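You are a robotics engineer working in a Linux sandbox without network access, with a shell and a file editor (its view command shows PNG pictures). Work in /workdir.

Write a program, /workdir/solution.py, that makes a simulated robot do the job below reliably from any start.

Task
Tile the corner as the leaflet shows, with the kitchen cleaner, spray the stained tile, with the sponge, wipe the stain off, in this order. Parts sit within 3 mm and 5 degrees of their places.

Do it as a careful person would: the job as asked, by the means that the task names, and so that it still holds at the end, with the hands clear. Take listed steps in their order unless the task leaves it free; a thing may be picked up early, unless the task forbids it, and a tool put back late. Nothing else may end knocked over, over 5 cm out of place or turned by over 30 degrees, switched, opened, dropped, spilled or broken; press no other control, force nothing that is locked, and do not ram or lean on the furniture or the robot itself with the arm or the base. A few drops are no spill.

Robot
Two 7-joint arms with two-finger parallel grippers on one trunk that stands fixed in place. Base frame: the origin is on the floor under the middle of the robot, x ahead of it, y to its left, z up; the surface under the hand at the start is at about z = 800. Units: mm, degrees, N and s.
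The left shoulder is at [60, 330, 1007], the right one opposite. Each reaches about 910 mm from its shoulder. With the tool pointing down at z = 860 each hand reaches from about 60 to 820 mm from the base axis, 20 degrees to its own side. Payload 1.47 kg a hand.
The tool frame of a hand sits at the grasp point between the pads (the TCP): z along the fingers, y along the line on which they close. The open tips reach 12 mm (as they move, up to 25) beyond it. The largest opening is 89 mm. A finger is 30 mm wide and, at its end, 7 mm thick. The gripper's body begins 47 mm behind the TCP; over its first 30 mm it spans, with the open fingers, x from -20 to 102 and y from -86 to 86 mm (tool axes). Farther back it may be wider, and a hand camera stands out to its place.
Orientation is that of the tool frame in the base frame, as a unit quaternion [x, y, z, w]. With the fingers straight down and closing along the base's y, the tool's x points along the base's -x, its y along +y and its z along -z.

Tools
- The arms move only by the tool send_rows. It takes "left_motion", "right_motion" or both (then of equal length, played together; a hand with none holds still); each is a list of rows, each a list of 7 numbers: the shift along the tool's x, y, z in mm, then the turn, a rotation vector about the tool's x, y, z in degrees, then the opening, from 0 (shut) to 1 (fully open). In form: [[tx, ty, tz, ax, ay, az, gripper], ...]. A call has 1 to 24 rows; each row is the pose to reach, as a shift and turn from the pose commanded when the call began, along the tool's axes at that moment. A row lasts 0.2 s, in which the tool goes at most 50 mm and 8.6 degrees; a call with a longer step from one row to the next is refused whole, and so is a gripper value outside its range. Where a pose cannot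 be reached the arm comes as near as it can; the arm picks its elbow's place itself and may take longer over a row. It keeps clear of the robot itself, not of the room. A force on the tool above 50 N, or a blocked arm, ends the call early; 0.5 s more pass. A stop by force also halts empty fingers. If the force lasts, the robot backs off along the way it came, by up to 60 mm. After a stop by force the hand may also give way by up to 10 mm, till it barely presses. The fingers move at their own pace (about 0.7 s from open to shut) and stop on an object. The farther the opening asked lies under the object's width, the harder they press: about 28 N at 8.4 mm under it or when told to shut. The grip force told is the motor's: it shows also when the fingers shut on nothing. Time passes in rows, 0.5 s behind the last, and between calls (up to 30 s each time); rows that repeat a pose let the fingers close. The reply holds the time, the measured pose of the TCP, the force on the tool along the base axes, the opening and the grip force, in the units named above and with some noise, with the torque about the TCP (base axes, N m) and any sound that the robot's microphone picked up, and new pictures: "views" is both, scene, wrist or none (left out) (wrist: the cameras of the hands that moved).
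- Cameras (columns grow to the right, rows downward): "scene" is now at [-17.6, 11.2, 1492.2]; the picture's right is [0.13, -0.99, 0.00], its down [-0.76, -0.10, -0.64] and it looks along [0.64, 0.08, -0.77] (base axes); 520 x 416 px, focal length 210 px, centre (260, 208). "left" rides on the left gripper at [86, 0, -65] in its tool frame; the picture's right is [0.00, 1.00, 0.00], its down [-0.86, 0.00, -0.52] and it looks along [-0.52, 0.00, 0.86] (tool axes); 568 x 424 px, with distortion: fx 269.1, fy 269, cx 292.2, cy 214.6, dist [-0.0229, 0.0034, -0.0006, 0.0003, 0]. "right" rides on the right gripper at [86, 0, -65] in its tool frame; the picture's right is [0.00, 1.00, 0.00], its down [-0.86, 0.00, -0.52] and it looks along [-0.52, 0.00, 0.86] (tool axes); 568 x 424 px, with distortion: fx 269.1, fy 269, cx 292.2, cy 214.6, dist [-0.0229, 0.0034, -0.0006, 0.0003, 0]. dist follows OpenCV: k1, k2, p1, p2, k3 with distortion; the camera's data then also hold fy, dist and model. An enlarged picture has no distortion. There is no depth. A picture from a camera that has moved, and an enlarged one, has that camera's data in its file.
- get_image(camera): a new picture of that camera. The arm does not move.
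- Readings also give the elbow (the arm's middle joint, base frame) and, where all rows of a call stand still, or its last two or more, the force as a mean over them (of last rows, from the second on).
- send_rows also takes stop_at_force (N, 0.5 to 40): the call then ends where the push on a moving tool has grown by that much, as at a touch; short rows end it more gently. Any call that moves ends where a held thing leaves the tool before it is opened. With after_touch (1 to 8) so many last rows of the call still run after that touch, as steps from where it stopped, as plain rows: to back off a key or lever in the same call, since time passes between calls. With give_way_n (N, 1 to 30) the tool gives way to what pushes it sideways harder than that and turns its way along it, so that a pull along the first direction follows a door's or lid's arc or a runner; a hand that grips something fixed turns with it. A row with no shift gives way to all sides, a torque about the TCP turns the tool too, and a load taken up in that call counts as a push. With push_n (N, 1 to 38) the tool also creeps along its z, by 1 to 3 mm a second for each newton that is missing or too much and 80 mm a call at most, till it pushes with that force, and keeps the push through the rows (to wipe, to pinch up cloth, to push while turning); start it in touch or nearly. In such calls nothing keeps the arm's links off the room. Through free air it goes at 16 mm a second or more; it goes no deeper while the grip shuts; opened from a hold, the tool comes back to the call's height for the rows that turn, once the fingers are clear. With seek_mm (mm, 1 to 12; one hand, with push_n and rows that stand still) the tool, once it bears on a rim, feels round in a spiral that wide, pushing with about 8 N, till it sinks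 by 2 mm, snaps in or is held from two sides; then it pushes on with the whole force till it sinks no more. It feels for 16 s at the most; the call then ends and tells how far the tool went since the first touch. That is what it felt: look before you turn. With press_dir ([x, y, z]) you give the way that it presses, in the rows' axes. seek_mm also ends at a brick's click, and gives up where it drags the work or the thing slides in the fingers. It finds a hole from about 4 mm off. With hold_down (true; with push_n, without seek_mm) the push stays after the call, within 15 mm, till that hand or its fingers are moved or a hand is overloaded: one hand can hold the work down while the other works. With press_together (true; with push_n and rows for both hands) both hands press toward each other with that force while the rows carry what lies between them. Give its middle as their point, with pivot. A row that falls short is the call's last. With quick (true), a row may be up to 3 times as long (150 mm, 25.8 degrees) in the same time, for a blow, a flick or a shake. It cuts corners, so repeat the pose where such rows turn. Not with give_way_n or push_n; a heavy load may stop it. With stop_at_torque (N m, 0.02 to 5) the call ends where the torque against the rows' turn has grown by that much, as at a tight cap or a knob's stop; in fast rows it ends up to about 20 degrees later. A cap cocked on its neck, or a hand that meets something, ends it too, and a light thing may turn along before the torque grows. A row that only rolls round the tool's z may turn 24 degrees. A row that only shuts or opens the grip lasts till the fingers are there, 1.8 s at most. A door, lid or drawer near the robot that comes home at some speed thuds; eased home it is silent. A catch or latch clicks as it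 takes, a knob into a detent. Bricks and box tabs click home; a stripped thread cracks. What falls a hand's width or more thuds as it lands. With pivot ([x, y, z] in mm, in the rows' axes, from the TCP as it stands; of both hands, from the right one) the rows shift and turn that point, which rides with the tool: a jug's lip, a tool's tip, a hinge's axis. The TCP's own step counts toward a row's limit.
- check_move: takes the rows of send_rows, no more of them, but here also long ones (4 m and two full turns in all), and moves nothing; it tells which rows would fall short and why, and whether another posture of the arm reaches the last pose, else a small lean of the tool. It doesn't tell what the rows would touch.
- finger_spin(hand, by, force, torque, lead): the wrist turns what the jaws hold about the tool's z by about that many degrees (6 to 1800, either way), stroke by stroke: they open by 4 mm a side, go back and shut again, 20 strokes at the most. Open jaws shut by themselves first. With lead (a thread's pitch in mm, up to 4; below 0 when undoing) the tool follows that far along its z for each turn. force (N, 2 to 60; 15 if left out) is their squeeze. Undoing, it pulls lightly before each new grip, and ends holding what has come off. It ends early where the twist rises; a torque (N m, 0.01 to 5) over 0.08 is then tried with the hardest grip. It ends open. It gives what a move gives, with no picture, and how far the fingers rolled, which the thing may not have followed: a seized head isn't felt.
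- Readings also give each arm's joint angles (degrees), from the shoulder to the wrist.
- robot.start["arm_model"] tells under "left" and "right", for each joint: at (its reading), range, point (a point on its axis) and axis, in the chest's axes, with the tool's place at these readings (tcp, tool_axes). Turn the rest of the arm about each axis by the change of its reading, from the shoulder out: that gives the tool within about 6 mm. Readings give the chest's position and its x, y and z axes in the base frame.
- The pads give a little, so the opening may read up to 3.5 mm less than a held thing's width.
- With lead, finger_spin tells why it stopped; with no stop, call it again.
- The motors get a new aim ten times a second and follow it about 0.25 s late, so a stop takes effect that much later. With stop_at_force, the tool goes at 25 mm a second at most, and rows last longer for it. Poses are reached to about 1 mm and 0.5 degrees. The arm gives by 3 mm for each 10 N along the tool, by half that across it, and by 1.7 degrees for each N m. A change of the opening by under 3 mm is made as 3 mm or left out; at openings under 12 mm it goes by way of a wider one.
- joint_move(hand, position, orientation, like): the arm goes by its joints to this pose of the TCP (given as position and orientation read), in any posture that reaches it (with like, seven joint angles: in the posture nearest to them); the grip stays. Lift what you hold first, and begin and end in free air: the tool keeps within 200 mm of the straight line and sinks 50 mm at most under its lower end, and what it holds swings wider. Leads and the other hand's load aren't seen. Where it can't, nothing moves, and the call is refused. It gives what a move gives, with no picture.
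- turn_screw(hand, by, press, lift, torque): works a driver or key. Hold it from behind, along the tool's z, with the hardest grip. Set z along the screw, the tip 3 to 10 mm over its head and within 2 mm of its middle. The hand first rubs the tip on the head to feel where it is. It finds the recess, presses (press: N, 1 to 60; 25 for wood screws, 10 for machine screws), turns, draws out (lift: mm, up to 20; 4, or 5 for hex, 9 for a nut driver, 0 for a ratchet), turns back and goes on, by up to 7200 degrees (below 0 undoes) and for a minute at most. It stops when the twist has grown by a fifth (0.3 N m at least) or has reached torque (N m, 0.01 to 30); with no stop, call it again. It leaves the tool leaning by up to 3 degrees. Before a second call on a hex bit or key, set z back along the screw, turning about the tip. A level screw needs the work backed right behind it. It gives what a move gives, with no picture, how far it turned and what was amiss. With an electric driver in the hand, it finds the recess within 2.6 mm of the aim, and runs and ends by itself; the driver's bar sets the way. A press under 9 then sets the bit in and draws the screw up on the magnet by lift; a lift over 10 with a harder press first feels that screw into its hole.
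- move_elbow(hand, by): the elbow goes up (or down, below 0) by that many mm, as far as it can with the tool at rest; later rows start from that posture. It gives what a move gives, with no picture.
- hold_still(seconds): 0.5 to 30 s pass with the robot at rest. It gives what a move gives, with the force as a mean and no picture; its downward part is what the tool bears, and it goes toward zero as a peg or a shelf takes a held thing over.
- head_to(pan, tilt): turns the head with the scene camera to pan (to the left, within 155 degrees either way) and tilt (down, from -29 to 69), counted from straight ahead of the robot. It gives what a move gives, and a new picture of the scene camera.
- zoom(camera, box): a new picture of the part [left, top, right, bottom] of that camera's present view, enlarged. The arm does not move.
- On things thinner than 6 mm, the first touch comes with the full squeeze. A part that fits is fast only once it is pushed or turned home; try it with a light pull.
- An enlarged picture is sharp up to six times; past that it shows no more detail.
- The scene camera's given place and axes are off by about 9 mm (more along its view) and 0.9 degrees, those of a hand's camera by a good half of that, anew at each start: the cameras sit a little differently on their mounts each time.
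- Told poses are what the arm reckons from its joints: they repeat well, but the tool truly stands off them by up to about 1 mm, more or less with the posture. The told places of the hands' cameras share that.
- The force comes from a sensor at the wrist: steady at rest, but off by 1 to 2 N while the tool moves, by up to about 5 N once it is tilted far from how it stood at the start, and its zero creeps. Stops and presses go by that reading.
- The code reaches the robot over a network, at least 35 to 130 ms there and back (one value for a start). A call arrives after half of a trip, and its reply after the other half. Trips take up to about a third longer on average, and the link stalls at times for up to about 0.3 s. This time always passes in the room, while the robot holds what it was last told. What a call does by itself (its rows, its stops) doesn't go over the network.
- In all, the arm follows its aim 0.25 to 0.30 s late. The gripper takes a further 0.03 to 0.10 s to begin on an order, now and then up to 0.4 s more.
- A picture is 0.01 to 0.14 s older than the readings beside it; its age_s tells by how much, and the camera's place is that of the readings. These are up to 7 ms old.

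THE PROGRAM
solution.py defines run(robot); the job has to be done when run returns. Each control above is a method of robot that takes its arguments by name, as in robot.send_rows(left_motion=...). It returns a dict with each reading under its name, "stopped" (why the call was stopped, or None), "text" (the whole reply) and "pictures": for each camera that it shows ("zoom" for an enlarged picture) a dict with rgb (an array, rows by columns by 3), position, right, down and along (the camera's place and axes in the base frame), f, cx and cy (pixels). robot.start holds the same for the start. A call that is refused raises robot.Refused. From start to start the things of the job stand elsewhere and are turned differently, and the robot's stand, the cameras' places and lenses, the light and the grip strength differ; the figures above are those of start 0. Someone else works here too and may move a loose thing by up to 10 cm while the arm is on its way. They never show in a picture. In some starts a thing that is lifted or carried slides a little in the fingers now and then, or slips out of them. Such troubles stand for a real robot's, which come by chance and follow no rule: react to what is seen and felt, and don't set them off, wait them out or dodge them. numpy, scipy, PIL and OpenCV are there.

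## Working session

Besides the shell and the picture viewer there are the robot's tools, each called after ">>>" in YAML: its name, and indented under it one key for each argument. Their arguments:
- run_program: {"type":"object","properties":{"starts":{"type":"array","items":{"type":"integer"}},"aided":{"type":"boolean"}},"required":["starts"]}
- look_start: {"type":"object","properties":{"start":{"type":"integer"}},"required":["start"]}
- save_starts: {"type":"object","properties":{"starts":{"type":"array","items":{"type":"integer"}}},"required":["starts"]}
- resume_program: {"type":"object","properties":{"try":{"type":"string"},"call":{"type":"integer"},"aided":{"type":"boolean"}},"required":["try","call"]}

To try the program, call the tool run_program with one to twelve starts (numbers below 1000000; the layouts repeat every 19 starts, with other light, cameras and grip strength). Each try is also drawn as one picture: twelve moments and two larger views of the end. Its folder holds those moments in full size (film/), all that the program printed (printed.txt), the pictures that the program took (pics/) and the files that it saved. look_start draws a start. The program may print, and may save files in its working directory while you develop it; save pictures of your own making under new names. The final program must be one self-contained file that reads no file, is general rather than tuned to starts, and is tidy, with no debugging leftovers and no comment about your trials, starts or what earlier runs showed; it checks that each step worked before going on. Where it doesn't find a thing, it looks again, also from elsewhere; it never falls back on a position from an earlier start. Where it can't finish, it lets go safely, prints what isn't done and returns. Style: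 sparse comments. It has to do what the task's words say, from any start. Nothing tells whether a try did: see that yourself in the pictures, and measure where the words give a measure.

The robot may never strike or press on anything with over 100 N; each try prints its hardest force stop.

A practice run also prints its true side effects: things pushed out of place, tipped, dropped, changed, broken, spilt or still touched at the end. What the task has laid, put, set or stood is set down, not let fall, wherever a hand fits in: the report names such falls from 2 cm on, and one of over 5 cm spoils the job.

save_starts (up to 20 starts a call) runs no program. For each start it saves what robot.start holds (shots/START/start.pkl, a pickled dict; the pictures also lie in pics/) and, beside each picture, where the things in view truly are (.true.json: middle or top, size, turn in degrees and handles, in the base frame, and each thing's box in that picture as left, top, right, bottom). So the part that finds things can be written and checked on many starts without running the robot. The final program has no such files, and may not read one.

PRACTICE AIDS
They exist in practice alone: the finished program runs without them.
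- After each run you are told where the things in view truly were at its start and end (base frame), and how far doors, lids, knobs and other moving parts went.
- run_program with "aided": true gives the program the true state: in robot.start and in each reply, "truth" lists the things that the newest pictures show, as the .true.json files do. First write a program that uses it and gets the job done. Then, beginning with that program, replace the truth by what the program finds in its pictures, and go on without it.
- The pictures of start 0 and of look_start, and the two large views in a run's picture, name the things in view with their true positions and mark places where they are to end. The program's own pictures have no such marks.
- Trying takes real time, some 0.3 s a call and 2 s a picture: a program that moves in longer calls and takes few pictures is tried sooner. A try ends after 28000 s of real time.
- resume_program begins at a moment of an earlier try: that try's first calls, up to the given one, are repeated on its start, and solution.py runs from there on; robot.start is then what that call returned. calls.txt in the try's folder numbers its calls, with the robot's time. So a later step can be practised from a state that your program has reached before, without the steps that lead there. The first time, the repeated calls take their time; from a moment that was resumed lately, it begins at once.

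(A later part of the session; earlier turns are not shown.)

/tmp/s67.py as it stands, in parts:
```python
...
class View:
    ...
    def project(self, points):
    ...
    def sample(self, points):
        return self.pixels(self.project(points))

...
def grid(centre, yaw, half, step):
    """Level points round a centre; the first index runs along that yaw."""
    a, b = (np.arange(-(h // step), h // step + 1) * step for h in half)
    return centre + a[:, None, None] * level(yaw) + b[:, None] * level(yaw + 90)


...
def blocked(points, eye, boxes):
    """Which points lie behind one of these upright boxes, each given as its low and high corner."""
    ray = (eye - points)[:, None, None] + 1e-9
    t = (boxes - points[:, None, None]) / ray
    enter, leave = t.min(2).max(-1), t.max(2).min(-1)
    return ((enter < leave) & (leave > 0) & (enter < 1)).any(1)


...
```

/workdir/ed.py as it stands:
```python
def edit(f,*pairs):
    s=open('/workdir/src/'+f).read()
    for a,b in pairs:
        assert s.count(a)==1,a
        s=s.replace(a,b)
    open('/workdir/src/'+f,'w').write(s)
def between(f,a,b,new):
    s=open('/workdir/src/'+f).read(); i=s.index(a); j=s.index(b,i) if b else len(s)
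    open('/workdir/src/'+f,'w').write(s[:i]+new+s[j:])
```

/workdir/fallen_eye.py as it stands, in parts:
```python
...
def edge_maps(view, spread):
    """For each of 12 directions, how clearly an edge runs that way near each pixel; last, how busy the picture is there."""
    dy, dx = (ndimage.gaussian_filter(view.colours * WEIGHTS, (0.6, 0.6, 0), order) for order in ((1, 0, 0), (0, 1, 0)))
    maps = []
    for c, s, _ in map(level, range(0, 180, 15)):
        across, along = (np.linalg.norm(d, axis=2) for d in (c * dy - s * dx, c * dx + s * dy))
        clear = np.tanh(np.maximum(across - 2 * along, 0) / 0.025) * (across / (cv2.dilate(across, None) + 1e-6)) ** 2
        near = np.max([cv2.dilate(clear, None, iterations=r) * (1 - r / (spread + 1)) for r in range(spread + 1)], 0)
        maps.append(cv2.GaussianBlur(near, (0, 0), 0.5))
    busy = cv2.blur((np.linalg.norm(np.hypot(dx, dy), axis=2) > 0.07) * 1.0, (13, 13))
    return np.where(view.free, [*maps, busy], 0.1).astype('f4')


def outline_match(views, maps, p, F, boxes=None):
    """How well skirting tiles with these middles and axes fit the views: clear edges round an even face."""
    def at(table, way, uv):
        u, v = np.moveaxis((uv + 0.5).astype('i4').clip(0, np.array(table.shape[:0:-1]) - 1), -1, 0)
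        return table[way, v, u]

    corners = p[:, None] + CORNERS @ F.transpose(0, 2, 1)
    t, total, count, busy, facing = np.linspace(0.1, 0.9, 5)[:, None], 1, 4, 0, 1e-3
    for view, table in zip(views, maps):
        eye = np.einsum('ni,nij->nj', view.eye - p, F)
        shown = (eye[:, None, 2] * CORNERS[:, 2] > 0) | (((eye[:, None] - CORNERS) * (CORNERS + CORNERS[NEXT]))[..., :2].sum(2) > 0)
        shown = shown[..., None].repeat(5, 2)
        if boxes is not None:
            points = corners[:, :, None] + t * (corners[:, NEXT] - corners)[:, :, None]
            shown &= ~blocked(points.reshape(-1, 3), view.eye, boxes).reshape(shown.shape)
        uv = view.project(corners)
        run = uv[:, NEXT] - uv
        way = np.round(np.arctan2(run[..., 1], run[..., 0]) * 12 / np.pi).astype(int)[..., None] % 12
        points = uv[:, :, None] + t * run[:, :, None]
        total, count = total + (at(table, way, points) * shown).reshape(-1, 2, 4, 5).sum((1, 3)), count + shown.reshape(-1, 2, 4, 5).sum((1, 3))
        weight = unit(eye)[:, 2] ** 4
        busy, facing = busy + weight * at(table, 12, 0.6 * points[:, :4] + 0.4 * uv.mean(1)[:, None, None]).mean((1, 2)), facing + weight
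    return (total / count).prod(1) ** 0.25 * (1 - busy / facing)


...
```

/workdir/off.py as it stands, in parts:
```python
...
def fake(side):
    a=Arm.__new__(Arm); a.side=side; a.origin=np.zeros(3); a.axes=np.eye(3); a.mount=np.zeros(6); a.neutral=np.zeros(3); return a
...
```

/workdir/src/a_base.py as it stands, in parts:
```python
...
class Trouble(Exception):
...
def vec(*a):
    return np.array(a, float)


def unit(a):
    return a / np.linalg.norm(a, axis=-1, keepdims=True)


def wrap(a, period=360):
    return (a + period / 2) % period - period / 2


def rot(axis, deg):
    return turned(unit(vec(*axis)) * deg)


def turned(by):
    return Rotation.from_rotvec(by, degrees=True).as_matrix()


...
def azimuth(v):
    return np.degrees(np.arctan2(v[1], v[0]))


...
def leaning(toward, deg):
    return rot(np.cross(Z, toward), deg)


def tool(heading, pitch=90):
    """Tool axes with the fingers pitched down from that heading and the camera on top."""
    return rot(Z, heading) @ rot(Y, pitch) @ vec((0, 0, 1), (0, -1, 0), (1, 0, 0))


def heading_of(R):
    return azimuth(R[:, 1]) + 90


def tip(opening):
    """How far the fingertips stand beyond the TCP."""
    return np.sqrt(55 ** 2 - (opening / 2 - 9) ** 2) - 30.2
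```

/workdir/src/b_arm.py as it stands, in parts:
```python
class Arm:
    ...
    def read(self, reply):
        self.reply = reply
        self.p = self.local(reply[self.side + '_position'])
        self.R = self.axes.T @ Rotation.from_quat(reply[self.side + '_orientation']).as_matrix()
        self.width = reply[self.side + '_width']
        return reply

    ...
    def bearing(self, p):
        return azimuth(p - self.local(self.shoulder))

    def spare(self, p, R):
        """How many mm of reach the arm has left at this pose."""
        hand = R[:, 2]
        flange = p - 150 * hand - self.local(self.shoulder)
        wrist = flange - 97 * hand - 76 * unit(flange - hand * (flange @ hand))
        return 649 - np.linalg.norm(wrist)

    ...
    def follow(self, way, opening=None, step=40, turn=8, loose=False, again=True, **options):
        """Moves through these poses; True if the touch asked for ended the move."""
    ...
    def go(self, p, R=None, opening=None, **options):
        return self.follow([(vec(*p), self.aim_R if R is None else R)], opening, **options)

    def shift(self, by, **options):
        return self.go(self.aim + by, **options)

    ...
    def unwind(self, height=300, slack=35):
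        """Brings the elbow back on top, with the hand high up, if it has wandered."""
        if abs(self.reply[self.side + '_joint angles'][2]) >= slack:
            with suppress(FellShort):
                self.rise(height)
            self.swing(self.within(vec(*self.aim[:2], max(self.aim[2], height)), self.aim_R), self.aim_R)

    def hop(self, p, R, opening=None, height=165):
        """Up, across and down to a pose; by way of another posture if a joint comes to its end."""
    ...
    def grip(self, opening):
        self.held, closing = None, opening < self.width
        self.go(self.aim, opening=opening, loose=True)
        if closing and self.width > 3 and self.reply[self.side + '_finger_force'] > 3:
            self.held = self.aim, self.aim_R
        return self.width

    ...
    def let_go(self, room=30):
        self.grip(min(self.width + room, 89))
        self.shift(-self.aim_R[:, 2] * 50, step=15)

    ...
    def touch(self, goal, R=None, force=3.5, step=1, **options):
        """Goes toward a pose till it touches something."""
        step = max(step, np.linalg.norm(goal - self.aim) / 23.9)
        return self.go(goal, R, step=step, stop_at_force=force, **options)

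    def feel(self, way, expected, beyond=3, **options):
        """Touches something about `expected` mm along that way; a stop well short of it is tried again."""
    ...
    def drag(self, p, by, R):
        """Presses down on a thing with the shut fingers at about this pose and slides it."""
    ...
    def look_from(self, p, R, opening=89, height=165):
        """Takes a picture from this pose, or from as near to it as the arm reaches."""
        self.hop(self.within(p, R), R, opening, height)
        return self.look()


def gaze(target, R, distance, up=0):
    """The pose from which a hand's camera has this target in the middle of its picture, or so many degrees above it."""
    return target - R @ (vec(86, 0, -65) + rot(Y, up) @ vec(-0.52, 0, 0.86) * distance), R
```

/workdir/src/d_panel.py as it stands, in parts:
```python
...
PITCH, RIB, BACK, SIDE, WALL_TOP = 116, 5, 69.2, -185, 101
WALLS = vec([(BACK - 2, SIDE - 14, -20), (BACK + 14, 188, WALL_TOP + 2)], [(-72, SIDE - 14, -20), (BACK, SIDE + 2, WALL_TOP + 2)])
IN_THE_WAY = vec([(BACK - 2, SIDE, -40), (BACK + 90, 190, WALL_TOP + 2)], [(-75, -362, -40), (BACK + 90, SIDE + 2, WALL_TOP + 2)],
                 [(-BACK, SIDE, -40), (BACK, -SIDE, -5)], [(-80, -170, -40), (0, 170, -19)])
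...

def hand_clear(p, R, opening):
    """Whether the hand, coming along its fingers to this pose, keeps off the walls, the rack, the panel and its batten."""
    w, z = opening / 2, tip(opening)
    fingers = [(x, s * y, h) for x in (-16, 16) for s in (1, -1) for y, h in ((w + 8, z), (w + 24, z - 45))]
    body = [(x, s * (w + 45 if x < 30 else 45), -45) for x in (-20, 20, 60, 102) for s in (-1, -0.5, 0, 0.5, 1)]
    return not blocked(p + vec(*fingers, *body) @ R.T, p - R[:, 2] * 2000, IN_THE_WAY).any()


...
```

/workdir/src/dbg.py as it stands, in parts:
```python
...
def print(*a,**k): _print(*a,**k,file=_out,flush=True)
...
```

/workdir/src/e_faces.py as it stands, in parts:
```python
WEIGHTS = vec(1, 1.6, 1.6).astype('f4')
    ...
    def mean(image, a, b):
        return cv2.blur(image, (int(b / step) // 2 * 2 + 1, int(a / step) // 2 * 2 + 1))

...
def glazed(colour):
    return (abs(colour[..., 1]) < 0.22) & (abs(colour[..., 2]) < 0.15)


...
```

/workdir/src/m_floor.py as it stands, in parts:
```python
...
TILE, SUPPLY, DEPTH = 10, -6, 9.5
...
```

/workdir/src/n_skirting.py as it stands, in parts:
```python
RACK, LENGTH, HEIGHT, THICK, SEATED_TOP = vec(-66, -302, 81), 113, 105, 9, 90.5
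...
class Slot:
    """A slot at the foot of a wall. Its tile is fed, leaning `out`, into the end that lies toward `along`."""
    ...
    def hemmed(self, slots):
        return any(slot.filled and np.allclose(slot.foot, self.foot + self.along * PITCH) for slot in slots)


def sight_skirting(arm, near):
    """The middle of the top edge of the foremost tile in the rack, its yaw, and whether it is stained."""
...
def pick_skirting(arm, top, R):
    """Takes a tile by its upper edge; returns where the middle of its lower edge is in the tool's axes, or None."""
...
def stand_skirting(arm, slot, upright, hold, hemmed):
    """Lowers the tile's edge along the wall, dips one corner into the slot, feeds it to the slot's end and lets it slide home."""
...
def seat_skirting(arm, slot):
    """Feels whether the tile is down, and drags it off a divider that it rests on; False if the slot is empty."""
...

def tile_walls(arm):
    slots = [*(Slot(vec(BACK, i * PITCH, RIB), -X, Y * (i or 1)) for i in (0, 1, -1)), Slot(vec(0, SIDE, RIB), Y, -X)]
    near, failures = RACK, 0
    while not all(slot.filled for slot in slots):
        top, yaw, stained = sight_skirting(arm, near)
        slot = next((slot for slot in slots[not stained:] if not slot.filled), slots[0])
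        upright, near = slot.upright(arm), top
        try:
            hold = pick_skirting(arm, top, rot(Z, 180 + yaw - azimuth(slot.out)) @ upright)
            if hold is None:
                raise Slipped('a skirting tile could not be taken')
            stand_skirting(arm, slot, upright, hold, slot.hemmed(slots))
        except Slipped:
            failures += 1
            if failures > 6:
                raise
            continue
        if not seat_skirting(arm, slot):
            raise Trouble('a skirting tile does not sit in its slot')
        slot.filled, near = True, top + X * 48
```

```bash
cd /workdir; cat > src/o_fallen.py <<'E'
RAILS, BOARD_TOP, FRONT_SLOT = -3, -24, vec(-65.3, -302, 28.5)
CORNERS = vec(*[(x, y, z) for z in (1, -1) for x, y in ((1, 1), (1, -1), (-1, -1), (-1, 1))]) * (LENGTH, HEIGHT, THICK) / 2
NEXT = [1, 2, 3, 0, 5, 6, 7, 4]
SUPPORTS = vec([(-999, -999, -99), (999, 999, BOARD_TOP)], [(-78, -347, -99), (92, -257, RAILS)], [(-BACK, SIDE, -99), (BACK, -SIDE, TILE)])


def ground(p):
    over = ((p[..., None, :2] > SUPPORTS[:, 0, :2]) & (p[..., None, :2] < SUPPORTS[:, 1, :2])).all(-1)
    return np.where(over, SUPPORTS[:, 1, 2], -99).max(-1)


def edge_maps(view, spread):
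    """For each of 12 directions, how clearly an edge runs that way near each pixel; last, how busy the picture is there."""
    dy, dx = (ndimage.gaussian_filter(view.colours * WEIGHTS, (0.6, 0.6, 0), order) for order in ((1, 0, 0), (0, 1, 0)))
    maps = []
    for c, s, _ in map(level, range(0, 180, 15)):
        across, along = (np.linalg.norm(d, axis=2) for d in (c * dy - s * dx, c * dx + s * dy))
        clear = np.tanh(np.maximum(across - 2 * along, 0) / 0.025) * (across / (cv2.dilate(across, None) + 1e-6)) ** 2
        near = np.max([cv2.dilate(clear, None, iterations=r) * (1 - r / (spread + 1)) for r in range(spread + 1)], 0)
        maps.append(cv2.GaussianBlur(near, (0, 0), 0.5))
    busy = cv2.blur((np.linalg.norm(np.hypot(dx, dy), axis=2) > 0.07) * 1.0, (13, 13))
    return np.where(view.free, [*maps, busy], 0.1).astype('f4')


def outline_match(views, maps, p, F, boxes):
    """How well skirting tiles with these middles and axes fit the views: clear edges round an even face."""
    def at(table, way, uv):
        u, v = np.moveaxis((uv + 0.5).astype('i4').clip(0, np.array(table.shape[:0:-1]) - 1), -1, 0)
        return table[way, v, u]

    def along_edges(corners):
        return corners[:, :, None] + np.linspace(0.1, 0.9, 5)[:, None] * (corners[:, NEXT] - corners)[:, :, None]

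    corners = p[:, None] + CORNERS @ F.transpose(0, 2, 1)
    total, count, busy, facing = 1, 4, 0, 1e-3
    for view, table in zip(views, maps):
        eye = np.einsum('ni,nij->nj', view.eye - p, F)[:, None]
        shown = (eye[..., 2] * CORNERS[:, 2] > 0) | (((eye - CORNERS) * (CORNERS + CORNERS[NEXT]))[..., :2].sum(2) > 0)
        shown = shown[..., None].repeat(5, 2)
        if len(boxes):
            shown &= ~blocked(along_edges(corners).reshape(-1, 3), view.eye, boxes).reshape(shown.shape)
        uv = view.project(corners)
        run, points = uv[:, NEXT] - uv, along_edges(uv)
        way = np.round(np.arctan2(run[..., 1:], run[..., :1]) * 12 / np.pi).astype(int) % 12
        total += (at(table, way, points) * shown).reshape(-1, 2, 4, 5).sum((1, 3))
        count += shown.reshape(-1, 2, 4, 5).sum((1, 3))
        weight = unit(eye)[:, 0, 2] ** 4
        busy += weight * at(table, 12, 0.6 * points[:, :4] + 0.4 * uv.mean(1)[:, None, None]).mean((1, 2))
        facing += weight
    return (total / count).prod(1) ** 0.25 * (1 - busy / facing)


def spot_fallen(views, near, others, boxes):
    """Tries many poses of a tile about that place and improves the best; returns its match, middle and axes."""
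    def match(p, F):
        free = (np.linalg.norm(p[:, None] - others, axis=2).min(1) > 20) & ~blocked(p, p + Z, WALLS)
        return outline_match(views, maps, p, F, boxes if keep < 50 else ()) * free

    rng, count = np.random.default_rng(0), 200000
    slope, on_end = rng.choice([0, 28, 45, 62, 90], (count, 1)), rng.random((count, 1)) < 0.3
    F = Rotation.from_euler('ZXZ', np.c_[rng.uniform(0, 360, count), slope, 90 * on_end], degrees=True).as_matrix()
    p = near + rng.normal(size=(count, 3)) * 60
    rise = (np.where(on_end, F[..., 0] * LENGTH, F[..., 1] * HEIGHT) * (slope > 0) + F[..., 2] * THICK) / 2
    p[:, 2] = ground(p - rise) + rise[:, 2]
    for spread, keep, tries in ((8, 3000, 1), (4, 400, 8), (2, 40, 20), (1, 8, 80)):
        maps = [edge_maps(view, spread) for view in views]
        score = match(p, F)
        best = np.argsort(-score)[:keep]
        p, F, score = p[best], F[best], score[best]
        for _ in range(20):
            step = rng.normal(size=(keep * tries, 6)) * rng.random((keep * tries, 1)) * (spread + 1) * 0.6
            q, G = p.repeat(tries, 0) + step[:, :3], turned(step[:, 3:]) @ F.repeat(tries, 0)
            new = match(q, G)
            best = new.reshape(keep, tries).argmax(1) + np.arange(keep) * tries
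            better = new[best] > score
            p[better], F[better], score[better] = q[best[better]], G[best[better]], new[best[better]]
    return score.max(), p[score.argmax()], F[score.argmax()]


def sight_fallen(arm, near, others, boxes):
    """The middle and axes of a skirting tile that is none of the others, with z out of its glaze; or None."""
    for offset in ((0, 0, 0), (-90, 0, 0), (0, 110, 0), (0, -110, 0)):
        p, distance = vec(*near[:2], 20) + offset, 330
        for _ in range(3):
            arm.unwind()
            views = [arm.look_from(*gaze(p, tool(heading), distance, 8), height=200) for heading in (180, 90, 0, -90)]
            old, (score, p, F) = p, spot_fallen(views, p, others, boxes)
            if score < 0.45:
                break
            if distance < 300 and score > 0.52 and np.linalg.norm(p - old) < 15:
                view = max(views, key=lambda view: abs(unit(view.eye - p) @ F[:, 2]))
                colour = np.nanmedian(view.sample(p + grid(X * 0, 0, (35, 35), 5) @ F.T), (0, 1)) - arm.neutral
                return p, F @ rot(X, 180 * (((view.eye - p) @ F[:, 2] > 0) != glazed(colour)))
            distance = 270
    return None


def hooks(arm, p, F, boxes):
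    """Ways to slip a finger under an edge and raise the tile till it lies between the pads, as (path, axes, opening, span)."""
    up, found = F[:, 2] * np.copysign(1, F[2, 2]), []
    for (i, span), end, pitch, side, depth in product(((1, HEIGHT), (0, LENGTH)), (1, -1), (55, 72, 90), (1, -1), (10, 6, 3)):
        out = F[:, i] * end
        axis, slope = np.cross(out, up), np.degrees(np.arctan2(out[2], up[2]))
        rise = max(pitch - slope, 0)
        if abs(axis[2]) > 0.35 or rise > 60 or slope > pitch + 8:
            continue
        back, top = rot(axis, rise) @ out, rot(axis, rise) @ up
        R = np.c_[np.cross(back, top) * side, top * side, -back]
        opening = (depth * np.sin(np.radians(rise)) + THICK + 12) / np.cos(np.radians(rise))
        last = rise - np.degrees((opening - THICK) / 2 / span)
        path = [p - (out * span + up * THICK) / 2 + rot(axis, a) @ out * span + top * opening / 2
                + back * (tip(opening) - np.interp(a, (6, 14), (depth, 10))) for a in [0, *np.arange(4, last, 4), last]]
        path.insert(0, path[0] - top * depth * 0.6)
        twist = abs(wrap(heading_of(R) - arm.bearing(p) - 20))
        if twist < 150 and all(hand_clear(q, R, opening, boxes) and arm.spare(q + back * 80, R) > 10 for q in path):
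            found.append((20 * i + 8 * depth - rise - twist / 10, path if last > 0 else path[:1] + path[2:], R, opening, span))
    return [item[1:] for item in sorted(found, key=lambda item: -item[0])]


def hook_tile(arm, path, R, opening):
    arm.hop(path[0] - R[:, 2] * 80, R, opening, 200)
    arm.go(path[0] - R[:, 2] * 20, step=20)
    if arm.feel(R[:, 2], 20, 0, force=4, step=1.5):
        arm.shift(-R[:, 2])
    short = arm.aim - path[0]
    if np.linalg.norm(short) < 9:
        arm.follow([(q + short * max(1 - i / 3, 0), R) for i, q in enumerate(path[1:])], step=4)
        if abs(arm.grip(0) - THICK) < 3.5:
            return True
    arm.grip(opening)
    arm.shift(-R[:, 2] * 80, step=15)
    return False


def rack_tile(arm, span, glaze):
    """Lowers one corner of the tile into the rack's front slot and lets it down there; `glaze` is in the tool's axes."""
    R = tool(90, 18) if span == LENGTH else rot(X, -4) @ tool(90 * np.sign(-glaze[1]))
    middle = R[:, 2] * (tip(THICK) - 10 + span / 2)
    corner = middle + sum(R[:, i] * size / 2 * -np.sign(R[2, i]) for i, size in ((2, span), (0, LENGTH + HEIGHT - span)))
    p = FRONT_SLOT + vec(0, LENGTH / 2 - 8, -HEIGHT / 2) - corner
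    arm.shift(Z * 30, step=10)
    high = WALL_TOP + 40 + span
    arm.follow([(vec(*arm.aim[:2], high), arm.aim_R), (vec(*p[:2], high), R), (p + Z * 55, R)], step=20, turn=5)
    for nudge in (0, 1, -1, 2, -2, 3, -3, 4, -4):
        arm.go(p + vec(nudge, 0, 33), R, step=6)
        arm.touch(p + vec(nudge, 0, -8), force=3.5, step=1.7)
        if arm.p[2] < p[2] + 10:
            break
    arm.let_go(12)


def shove_fallen(arm, p, F):
    """Pushes the foot of a leaning tile in, or drags a lying one over the rim of its support, so that an edge comes free."""
    up = F[:, 2] * np.copysign(1, F[2, 2])
    if up[2] < 0.82:
        out = unit(up * (1, 1, 0))
        R, downhill = leaning(out, 25) @ tool(azimuth(out) - 90), unit(up * up[2] - Z)
        foot = p + downhill * HEIGHT / 2 + up * THICK / 2
        q = vec(*foot[:2], ground(foot) + 7) + out * 20 - R[:, 2] * tip(0)
        arm.hop(q + Z * 30, R, 0, 200)
        arm.touch(q, step=3)
        arm.touch(arm.aim + Z - out * (downhill @ out * HEIGHT - 6), force=12, step=2.5)
        arm.shift(out * 15 + Z * 30, step=10)
    else:
        goal = vec(-50, np.clip(p[1], -100, 120), 0) if p[1] > SIDE else vec(p[0], -330, 0)
        q, R = p + Z * (THICK / 2 + tip(0)), tool(180 if p[1] > SIDE else -90)
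        arm.hop(q + Z * 90, R, 0, 200)
        arm.drag(q, (goal - p) * (1, 1, 0), R)


def rack_fallen(arm, near, slots):
    """Gets a skirting tile that has fallen about that place back into the rack; returns where it stands there, or None."""
    racked = [FRONT_SLOT + X * 48 * i for i in range(sum(slot.filled for slot in slots) + 1, len(slots))]
    others = vec(*racked, *[slot.edge - slot.out * THICK / 2 - Z * HEIGHT / 2 for slot in slots])
    boxes = vec(*WALLS, *[(p - (5, 57, 53), p + (5, 57, 53)) for p in racked])
    misses = 0
    for _ in range(10):
        found = sight_fallen(arm, near, others, boxes)
        if found is None:
            break
        near, F = found
        if F[0, 2] < -0.99 and abs(near[2] - FRONT_SLOT[2]) < 3 and abs(near[1] - FRONT_SLOT[1]) < 40:
            return vec(*near[:2], RACK[2])
        ways = hooks(arm, near, F, np.r_[boxes, SUPPORTS])
        try:
            if misses < min(len(ways), 3):
                path, R, opening, span = ways[misses * len(ways) // 3]
                misses += 1
                if hook_tile(arm, path, R, opening):
                    rack_tile(arm, span, F[:, 2] @ R if abs(F[:, 2] @ R[:, 1]) > 0 else None)
                    near, misses = FRONT_SLOT, 0
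            else:
                misses = 0
                shove_fallen(arm, near, F)
        except Trouble:
            near = arm.p
            arm.let_go(12)
    return None


def tile_walls(arm):
    slots = [*(Slot(vec(BACK, i * PITCH, RIB), -X, Y * (i or 1)) for i in (0, 1, -1)), Slot(vec(0, SIDE, RIB), Y, -X)]
    near = RACK
    for _ in range(12):
        top, yaw, stained = sight_skirting(arm, near)
        slot = next((slot for slot in slots[not stained:] if not slot.filled), slots[0])
        upright, near = slot.upright(arm), top
        hold = pick_skirting(arm, top, rot(Z, 180 + yaw - azimuth(slot.out)) @ upright)
        if hold is None:
            continue
        taken = arm.p
        try:
            stand_skirting(arm, slot, upright, hold, slot.hemmed(slots))
        except Slipped:
            if np.linalg.norm(arm.p - taken) > 25:
                near = rack_fallen(arm, arm.p, slots)
            if near is not None:
                continue
        if not seat_skirting(arm, slot):
            raise Trouble('a skirting tile does not sit in its slot')
        slot.filled = True
        if all(slot.filled for slot in slots):
            return
        near = RACK + X * 48 * sum(slot.filled for slot in slots)
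    raise Trouble('the skirting tiles could not be taken')


E
python3 - <<'E'
from ed import *
s=open('src/n_skirting.py').read(); open('src/n_skirting.py','w').write(s[:s.index('def tile_walls')])
edit('o_fallen.py',("F[:, 2] @ R if abs(F[:, 2] @ R[:, 1]) > 0 else None","F[:, 2] @ R"))
edit('d_panel.py',("def hand_clear(p, R, opening):","def hand_clear(p, R, opening, boxes=IN_THE_WAY):"),("keeps off the walls, the rack, the panel and its batten.","keeps out of these boxes."),("((w + 8, z), (w + 24, z - 45))","((w, z), (w + 8, z), (w + 24, z - 45))"),("2000, IN_THE_WAY)","2000, boxes)"))
E
python3 - <<'E'
exec(open('/workdir/off.py').read())
for f in ('m_floor','n_skirting','o_fallen'): exec(open(f'/workdir/src/{f}.py').read())
print(tool(90)[:,1], tool(90,18).round(2), (rot(X,-4)@tool(90)).round(2))
np.set_printoptions(precision=0)
for org in ((400,16),(500,116),(400,-34),(450,-34)):
  a=fake('right'); a.sign=-1; a.origin=vec(*org,835); a.shoulder=vec(60,-330,1007)
  print(org)
  for name,p,e,k in [('front',(-78,-116,4.3),(-90,28,0),2),('front',(-71,69,5.3),(-90,30,0),2),('stand',(5,117,62),(90,90,0),2),('stand side',(-8,-128,62),(0,90,0),3),('end',(-4,-119,66),(26,90,90),3),('lean rack',(53.4,-271,40.9),(-90,62,0),2),('lean rack0',(55.4,-302,40.9),(-90,62,0),2),('rails',(-21,-298,1.5),(85,0,0),2),('floor',(7,-67,14.5),(0,0,0),3),('floor over',(-50,-67,14.5),(0,0,0),3),('floor over45',(-50,-67,14.5),(45,0,0),3),('wall',(41.6,-116,57.9),(-90,62,0),2),('wall up',(54,-116,62.5),(-90,79,0),2),('rack',(-65.3,-302,28.5),(90,90,0),0),('rail end',(21,-278,54),(-50,90,90),2)]:
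    F=Rotation.from_euler('ZXZ',e,degrees=True).as_matrix()
    racked=[FRONT_SLOT+X*48*i for i in range(k+1,4)]
    boxes=vec(*WALLS,*[(q-(5,57,53),q+(5,57,53)) for q in racked])
    W=hooks(a,vec(*p),F,np.r_[boxes,SUPPORTS])
    if org==(400,16): print('  ',name,len(W),*( [W[0][0][0],W[0][0][-1],W[0][1][:,2]*100,f'h{heading_of(W[0][1]):.0f} w{W[0][2]:.0f} span{W[0][3]}'] if W else []))
    else: print(len(W),end=' ')
E
```

```text
[ 1. -0.  0.] [[ 0.    1.    0.  ]
 [ 0.31 -0.    0.95]
 [ 0.95  0.   -0.31]] [[ 0.    1.    0.  ]
 [ 1.   -0.   -0.07]
 [-0.07  0.   -1.  ]]
(400, 16)
   front 3 [ -38. -116.   42.] [ -90. -116.   89.] [-31.  -0. -95.] h90 w39 span105
   front 6 [-31.  69.  45.] [-82.  69.  89.] [-31.  -0. -95.] h90 w37 span105
   stand 3 [  5. 117. 129.] [  5. 117. 129.] [  -0.    0. -100.] h90 w21 span105
   stand side 6 [  -8. -128.  129.] [  -8. -128.  129.] [  -0.    0. -100.] h0 w21 span105
   end 3 [  -4. -119.  137.] [  -4. -119.  137.] [  -0.   -0. -100.] h26 w21 span113
   lean rack 6 [  85. -271.  108.] [  88. -271.  106.] [-47.  -0. -88.] h90 w21 span105
   lean rack0 8 [  87. -302.  108.] [  90. -302.  106.] [-47.  -0. -88.] h90 w21 span105
   rails 4 [ -25. -349.   22.] [ -22. -309.  102.] [  5.  57. -82.] h-5 w45 span113
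   floor 0
   floor over 3 [-98. -67.  31.] [-60. -67. 114.] [ 57.  -0. -82.] h90 w51 span113
   floor over45 6 [-81. -36.  31.] [-57. -60. 107.] [ 41. -41. -82.] h45 w51 span105
   wall 0
   wall up 10 [  63. -116.  128.] [  44. -116.  130.] [  -0.   -0. -100.] h90 w23 span105
   rack 6 [ -65. -302.   96.] [ -65. -302.   96.] [  -0.    0. -100.] h90 w21 span105
   rail end 6 [  21. -278.  125.] [  21. -278.  125.] [  -0.    0. -100.] h-50 w21 span113
(500, 116)
3 3 0 6 6 4 6 4 0 3 6 0 6 6 6 (400, -34)
6 6 3 6 3 6 8 2 0 6 6 0 10 6 6 (450, -34)
6 6 3 6 3 6 8 2 0 6 6 0 10 6 6 
```

```bash
cd /workdir && ls && wc -l src/*.py && cat mk.sh && cat src/o_fallen.py
```

```text
__pycache__
c10.npy
cal.pkl
dv.py
ed.py
ex.py
ex_all.py
ex_bottle0.py
ex_bottle1.py
ex_drop.py
ex_fall.py
ex_floor.py
ex_floor2.py
ex_gather.py
ex_sk.py
ex_skirt.py
ex_slow.py
ex_sv.py
fallen_eye.py
final_084.py
fk.py
geo.py
geo2.py
ikfit.py
kin.py
lay.py
lib0.py
lib1.py
lib2.py
mk.sh
mont.py
off.py
pics
runs
s3.sh
sd.sh
shots
sm.sh
sm2.sh
solution.py
src
src_bak_060
src_bak_074
src_bak_076
src_bak_083
src_bak_089
src_old
start0
t.py
t_col.py
t_fallen.py
t_fl.py
t_hd.py
t_leaf.py
t_ms.py
t_re.py
t_sp.py
t_stray.py
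v
   72 src/a_base.py
  239 src/b_arm.py
   88 src/c_eye.py
  117 src/d_panel.py
   98 src/dbg.py
   97 src/e_faces.py
  129 src/f_things.py
  311 src/m_floor.py
  110 src/n_skirting.py
  227 src/o_fallen.py
  221 src/p_cleaner.py
   96 src/q_sponge.py
   30 src/z_run.py
 1835 total
#!/bin/bash
# experiment build: all parts + debug hooks + ex.py;  "final" builds the clean file
if [ "$1" = final ]; then cat src/[a-z]_*.py > solution.py; else cat src/[a-z]_*.py src/dbg.py ex.py > solution.py; fi
python3 -m py_compile solution.py && wc -l solution.py
RAILS, BOARD_TOP, FRONT_SLOT = -3, -24, vec(-65.3, -302, 28.5)
CORNERS = vec(*[(x, y, z) for z in (1, -1) for x, y in ((1, 1), (1, -1), (-1, -1), (-1, 1))]) * (LENGTH, HEIGHT, THICK) / 2
NEXT = [1, 2, 3, 0, 5, 6, 7, 4]
SUPPORTS = vec([(-999, -999, -99), (999, 999, BOARD_TOP)], [(-78, -347, -99), (92, -257, RAILS)], [(-BACK, SIDE, -99), (BACK, -SIDE, TILE)])


def ground(p):
    over = ((p[..., None, :2] > SUPPORTS[:, 0, :2]) & (p[..., None, :2] < SUPPORTS[:, 1, :2])).all(-1)
    return np.where(over, SUPPORTS[:, 1, 2], -99).max(-1)


def edge_maps(view, spread):
    """For each of 12 directions, how clearly an edge runs that way near each pixel; last, how busy the picture is there."""
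    dy, dx = (ndimage.gaussian_filter(view.colours * WEIGHTS, (0.6, 0.6, 0), order) for order in ((1, 0, 0), (0, 1, 0)))
    maps = []
    for c, s, _ in map(level, range(0, 180, 15)):
        across, along = (np.linalg.norm(d, axis=2) for d in (c * dy - s * dx, c * dx + s * dy))
        clear = np.tanh(np.maximum(across - 2 * along, 0) / 0.025) * (across / (cv2.dilate(across, None) + 1e-6)) ** 2
        near = np.max([cv2.dilate(clear, None, iterations=r) * (1 - r / (spread + 1)) for r in range(spread + 1)], 0)
        maps.append(cv2.GaussianBlur(near, (0, 0), 0.5))
    busy = cv2.blur((np.linalg.norm(np.hypot(dx, dy), axis=2) > 0.07) * 1.0, (13, 13))
    return np.where(view.free, [*maps, busy], 0.1).astype('f4')


def outline_match(views, maps, p, F, boxes):
    """How well skirting tiles with these middles and axes fit the views: clear edges round an even face."""
    def at(table, way, uv):
        u, v = np.moveaxis((uv + 0.5).astype('i4').clip(0, np.array(table.shape[:0:-1]) - 1), -1, 0)
        return table[way, v, u]

    def along_edges(corners):
        return corners[:, :, None] + np.linspace(0.1, 0.9, 5)[:, None] * (corners[:, NEXT] - corners)[:, :, None]

    corners = p[:, None] + CORNERS @ F.transpose(0, 2, 1)
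    total, count, busy, facing = 1, 4, 0, 1e-3
    for view, table in zip(views, maps):
        eye = np.einsum('ni,nij->nj', view.eye - p, F)[:, None]
        shown = (eye[..., 2] * CORNERS[:, 2] > 0) | (((eye - CORNERS) * (CORNERS + CORNERS[NEXT]))[..., :2].sum(2) > 0)
        shown = shown[..., None].repeat(5, 2)
        if len(boxes):
            shown &= ~blocked(along_edges(corners).reshape(-1, 3), view.eye, boxes).reshape(shown.shape)
        uv = view.project(corners)
        run, points = uv[:, NEXT] - uv, along_edges(uv)
        way = np.round(np.arctan2(run[..., 1:], run[..., :1]) * 12 / np.pi).astype(int) % 12
        total += (at(table, way, points) * shown).reshape(-1, 2, 4, 5).sum((1, 3))
        count += shown.reshape(-1, 2, 4, 5).sum((1, 3))
        weight = unit(eye)[:, 0, 2] ** 4
        busy += weight * at(table, 12, 0.6 * points[:, :4] + 0.4 * uv.mean(1)[:, None, None]).mean((1, 2))
        facing += weight
    return (total / count).prod(1) ** 0.25 * (1 - busy / facing)


def spot_fallen(views, near, others, boxes):
    """Tries many poses of a tile about that place and improves the best; returns its match, middle and axes."""
    def match(p, F):
        free = (np.linalg.norm(p[:, None] - others, axis=2).min(1) > 20) & ~blocked(p, p + Z, WALLS)
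        return outline_match(views, maps, p, F, boxes if keep < 50 else ()) * free

    rng, count = np.random.default_rng(0), 200000
    slope, on_end = rng.choice([0, 28, 45, 62, 90], (count, 1)), rng.random((count, 1)) < 0.3
    F = Rotation.from_euler('ZXZ', np.c_[rng.uniform(0, 360, count), slope, 90 * on_end], degrees=True).as_matrix()
    p = near + rng.normal(size=(count, 3)) * 60
    rise = (np.where(on_end, F[..., 0] * LENGTH, F[..., 1] * HEIGHT) * (slope > 0) + F[..., 2] * THICK) / 2
    p[:, 2] = ground(p - rise) + rise[:, 2]
    for spread, keep, tries in ((8, 3000, 1), (4, 400, 8), (2, 40, 20), (1, 8, 80)):
        maps = [edge_maps(view, spread) for view in views]
        score = match(p, F)
        best = np.argsort(-score)[:keep]
        p, F, score = p[best], F[best], score[best]
        for _ in range(20):
            step = rng.normal(size=(keep * tries, 6)) * rng.random((keep * tries, 1)) * (spread + 1) * 0.6
            q, G = p.repeat(tries, 0) + step[:, :3], turned(step[:, 3:]) @ F.repeat(tries, 0)
            new = match(q, G)
            best = new.reshape(keep, tries).argmax(1) + np.arange(keep) * tries
            better = new[best] > score
            p[better], F[better], score[better] = q[best[better]], G[best[better]], new[best[better]]
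    return score.max(), p[score.argmax()], F[score.argmax()]


def sight_fallen(arm, near, others, boxes):
    """The middle and axes of a skirting tile that is none of the others, with z out of its glaze; or None."""
    for offset in ((0, 0, 0), (-90, 0, 0), (0, 110, 0), (0, -110, 0)):
        p, distance = vec(*near[:2], 20) + offset, 330
        for _ in range(3):
            arm.unwind()
            views = [arm.look_from(*gaze(p, tool(heading), distance, 8), height=200) for heading in (180, 90, 0, -90)]
            old, (score, p, F) = p, spot_fallen(views, p, others, boxes)
            if score < 0.45:
                break
            if distance < 300 and score > 0.52 and np.linalg.norm(p - old) < 15:
                view = max(views, key=lambda view: abs(unit(view.eye - p) @ F[:, 2]))
                colour = np.nanmedian(view.sample(p + grid(X * 0, 0, (35, 35), 5) @ F.T), (0, 1)) - arm.neutral
                return p, F @ rot(X, 180 * (((view.eye - p) @ F[:, 2] > 0) != glazed(colour)))
            distance = 270
    return None


def hooks(arm, p, F, boxes):
    """Ways to slip a finger under an edge and raise the tile till it lies between the pads, as (path, axes, opening, span)."""
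    up, found = F[:, 2] * np.copysign(1, F[2, 2]), []
    for (i, span), end, pitch, side, depth in product(((1, HEIGHT), (0, LENGTH)), (1, -1), (55, 72, 90), (1, -1), (10, 6, 3)):
        out = F[:, i] * end
        axis, slope = np.cross(out, up), np.degrees(np.arctan2(out[2], up[2]))
        rise = max(pitch - slope, 0)
        if abs(axis[2]) > 0.35 or rise > 60 or slope > pitch + 8:
            continue
        back, top = rot(axis, rise) @ out, rot(axis, rise) @ up
        R = np.c_[np.cross(back, top) * side, top * side, -back]
        opening = (depth * np.sin(np.radians(rise)) + THICK + 12) / np.cos(np.radians(rise))
        last = rise - np.degrees((opening - THICK) / 2 / span)
        path = [p - (out * span + up * THICK) / 2 + rot(axis, a) @ out * span + top * opening / 2
                + back * (tip(opening) - np.interp(a, (6, 14), (depth, 10))) for a in [0, *np.arange(4, last, 4), last]]
        path.insert(0, path[0] - top * depth * 0.6)
        twist = abs(wrap(heading_of(R) - arm.bearing(p) - 20))
        if twist < 150 and all(hand_clear(q, R, opening, boxes) and arm.spare(q + back * 80, R) > 10 for q in path):
            found.append((20 * i + 8 * depth - rise - twist / 10, path if last > 0 else path[:1] + path[2:], R, opening, span))
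    return [item[1:] for item in sorted(found, key=lambda item: -item[0])]


def hook_tile(arm, path, R, opening):
    arm.hop(path[0] - R[:, 2] * 80, R, opening, 200)
    arm.go(path[0] - R[:, 2] * 20, step=20)
    if arm.feel(R[:, 2], 20, 0, force=4, step=1.5):
        arm.shift(-R[:, 2])
    short = arm.aim - path[0]
    if np.linalg.norm(short) < 9:
        arm.follow([(q + short * max(1 - i / 3, 0), R) for i, q in enumerate(path[1:])], step=4)
        if abs(arm.grip(0) - THICK) < 3.5:
            return True
    arm.grip(opening)
    arm.shift(-R[:, 2] * 80, step=15)
    return False


def rack_tile(arm, span, glaze):
    """Lowers one corner of the tile into the rack's front slot and lets it down there; `glaze` is in the tool's axes."""
    R = tool(90, 18) if span == LENGTH else rot(X, -4) @ tool(90 * np.sign(-glaze[1]))
    middle = R[:, 2] * (tip(THICK) - 10 + span / 2)
    corner = middle + sum(R[:, i] * size / 2 * -np.sign(R[2, i]) for i, size in ((2, span), (0, LENGTH + HEIGHT - span)))
    p = FRONT_SLOT + vec(0, LENGTH / 2 - 8, -HEIGHT / 2) - corner
    arm.shift(Z * 30, step=10)
    high = WALL_TOP + 40 + span
    arm.follow([(vec(*arm.aim[:2], high), arm.aim_R), (vec(*p[:2], high), R), (p + Z * 55, R)], step=20, turn=5)
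    for nudge in (0, 1, -1, 2, -2, 3, -3, 4, -4):
        arm.go(p + vec(nudge, 0, 33), R, step=6)
        arm.touch(p + vec(nudge, 0, -8), force=3.5, step=1.7)
        if arm.p[2] < p[2] + 10:
            break
    arm.let_go(12)


def shove_fallen(arm, p, F):
    """Pushes the foot of a leaning tile in, or drags a lying one over the rim of its support, so that an edge comes free."""
    up = F[:, 2] * np.copysign(1, F[2, 2])
    if up[2] < 0.82:
        out = unit(up * (1, 1, 0))
        R, downhill = leaning(out, 25) @ tool(azimuth(out) - 90), unit(up * up[2] - Z)
        foot = p + downhill * HEIGHT / 2 + up * THICK / 2
        q = vec(*foot[:2], ground(foot) + 7) + out * 20 - R[:, 2] * tip(0)
        arm.hop(q + Z * 30, R, 0, 200)
        arm.touch(q, step=3)
        arm.touch(arm.aim + Z - out * (downhill @ out * HEIGHT - 6), force=12, step=2.5)
        arm.shift(out * 15 + Z * 30, step=10)
    else:
        goal = vec(-50, np.clip(p[1], -100, 120), 0) if p[1] > SIDE else vec(p[0], -330, 0)
        q, R = p + Z * (THICK / 2 + tip(0)), tool(180 if p[1] > SIDE else -90)
        arm.hop(q + Z * 90, R, 0, 200)
        arm.drag(q, (goal - p) * (1, 1, 0), R)


def rack_fallen(arm, near, slots):
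    """Gets a skirting tile that has fallen about that place back into the rack; returns where it stands there, or None."""
    racked = [FRONT_SLOT + X * 48 * i for i in range(sum(slot.filled for slot in slots) + 1, len(slots))]
    others = vec(*racked, *[slot.edge - slot.out * THICK / 2 - Z * HEIGHT / 2 for slot in slots])
    boxes = vec(*WALLS, *[(p - (5, 57, 53), p + (5, 57, 53)) for p in racked])
    misses = 0
    for _ in range(10):
        found = sight_fallen(arm, near, others, boxes)
        if found is None:
            break
        near, F = found
        if F[0, 2] < -0.99 and abs(near[2] - FRONT_SLOT[2]) < 3 and abs(near[1] - FRONT_SLOT[1]) < 40:
            return vec(*near[:2], RACK[2])
        ways = hooks(arm, near, F, np.r_[boxes, SUPPORTS])
        try:
            if misses < min(len(ways), 3):
                path, R, opening, span = ways[misses * len(ways) // 3]
                misses += 1
                if hook_tile(arm, path, R, opening):
                    rack_tile(arm, span, F[:, 2] @ R)
                    near, misses = FRONT_SLOT, 0
            else:
                misses = 0
                shove_fallen(arm, near, F)
        except Trouble:
            near = arm.p
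            arm.let_go(12)
    return None


def tile_walls(arm):
    slots = [*(Slot(vec(BACK, i * PITCH, RIB), -X, Y * (i or 1)) for i in (0, 1, -1)), Slot(vec(0, SIDE, RIB), Y, -X)]
    near = RACK
    for _ in range(12):
        top, yaw, stained = sight_skirting(arm, near)
        slot = next((slot for slot in slots[not stained:] if not slot.filled), slots[0])
        upright, near = slot.upright(arm), top
        hold = pick_skirting(arm, top, rot(Z, 180 + yaw - azimuth(slot.out)) @ upright)
        if hold is None:
            continue
        taken = arm.p
        try:
            stand_skirting(arm, slot, upright, hold, slot.hemmed(slots))
        except Slipped:
            if np.linalg.norm(arm.p - taken) > 25:
                near = rack_fallen(arm, arm.p, slots)
            if near is not None:
                continue
        if not seat_skirting(arm, slot):
            raise Trouble('a skirting tile does not sit in its slot')
        slot.filled = True
        if all(slot.filled for slot in slots):
            return
        near = RACK + X * 48 * sum(slot.filled for slot in slots)
    raise Trouble('the skirting tiles could not be taken')
```

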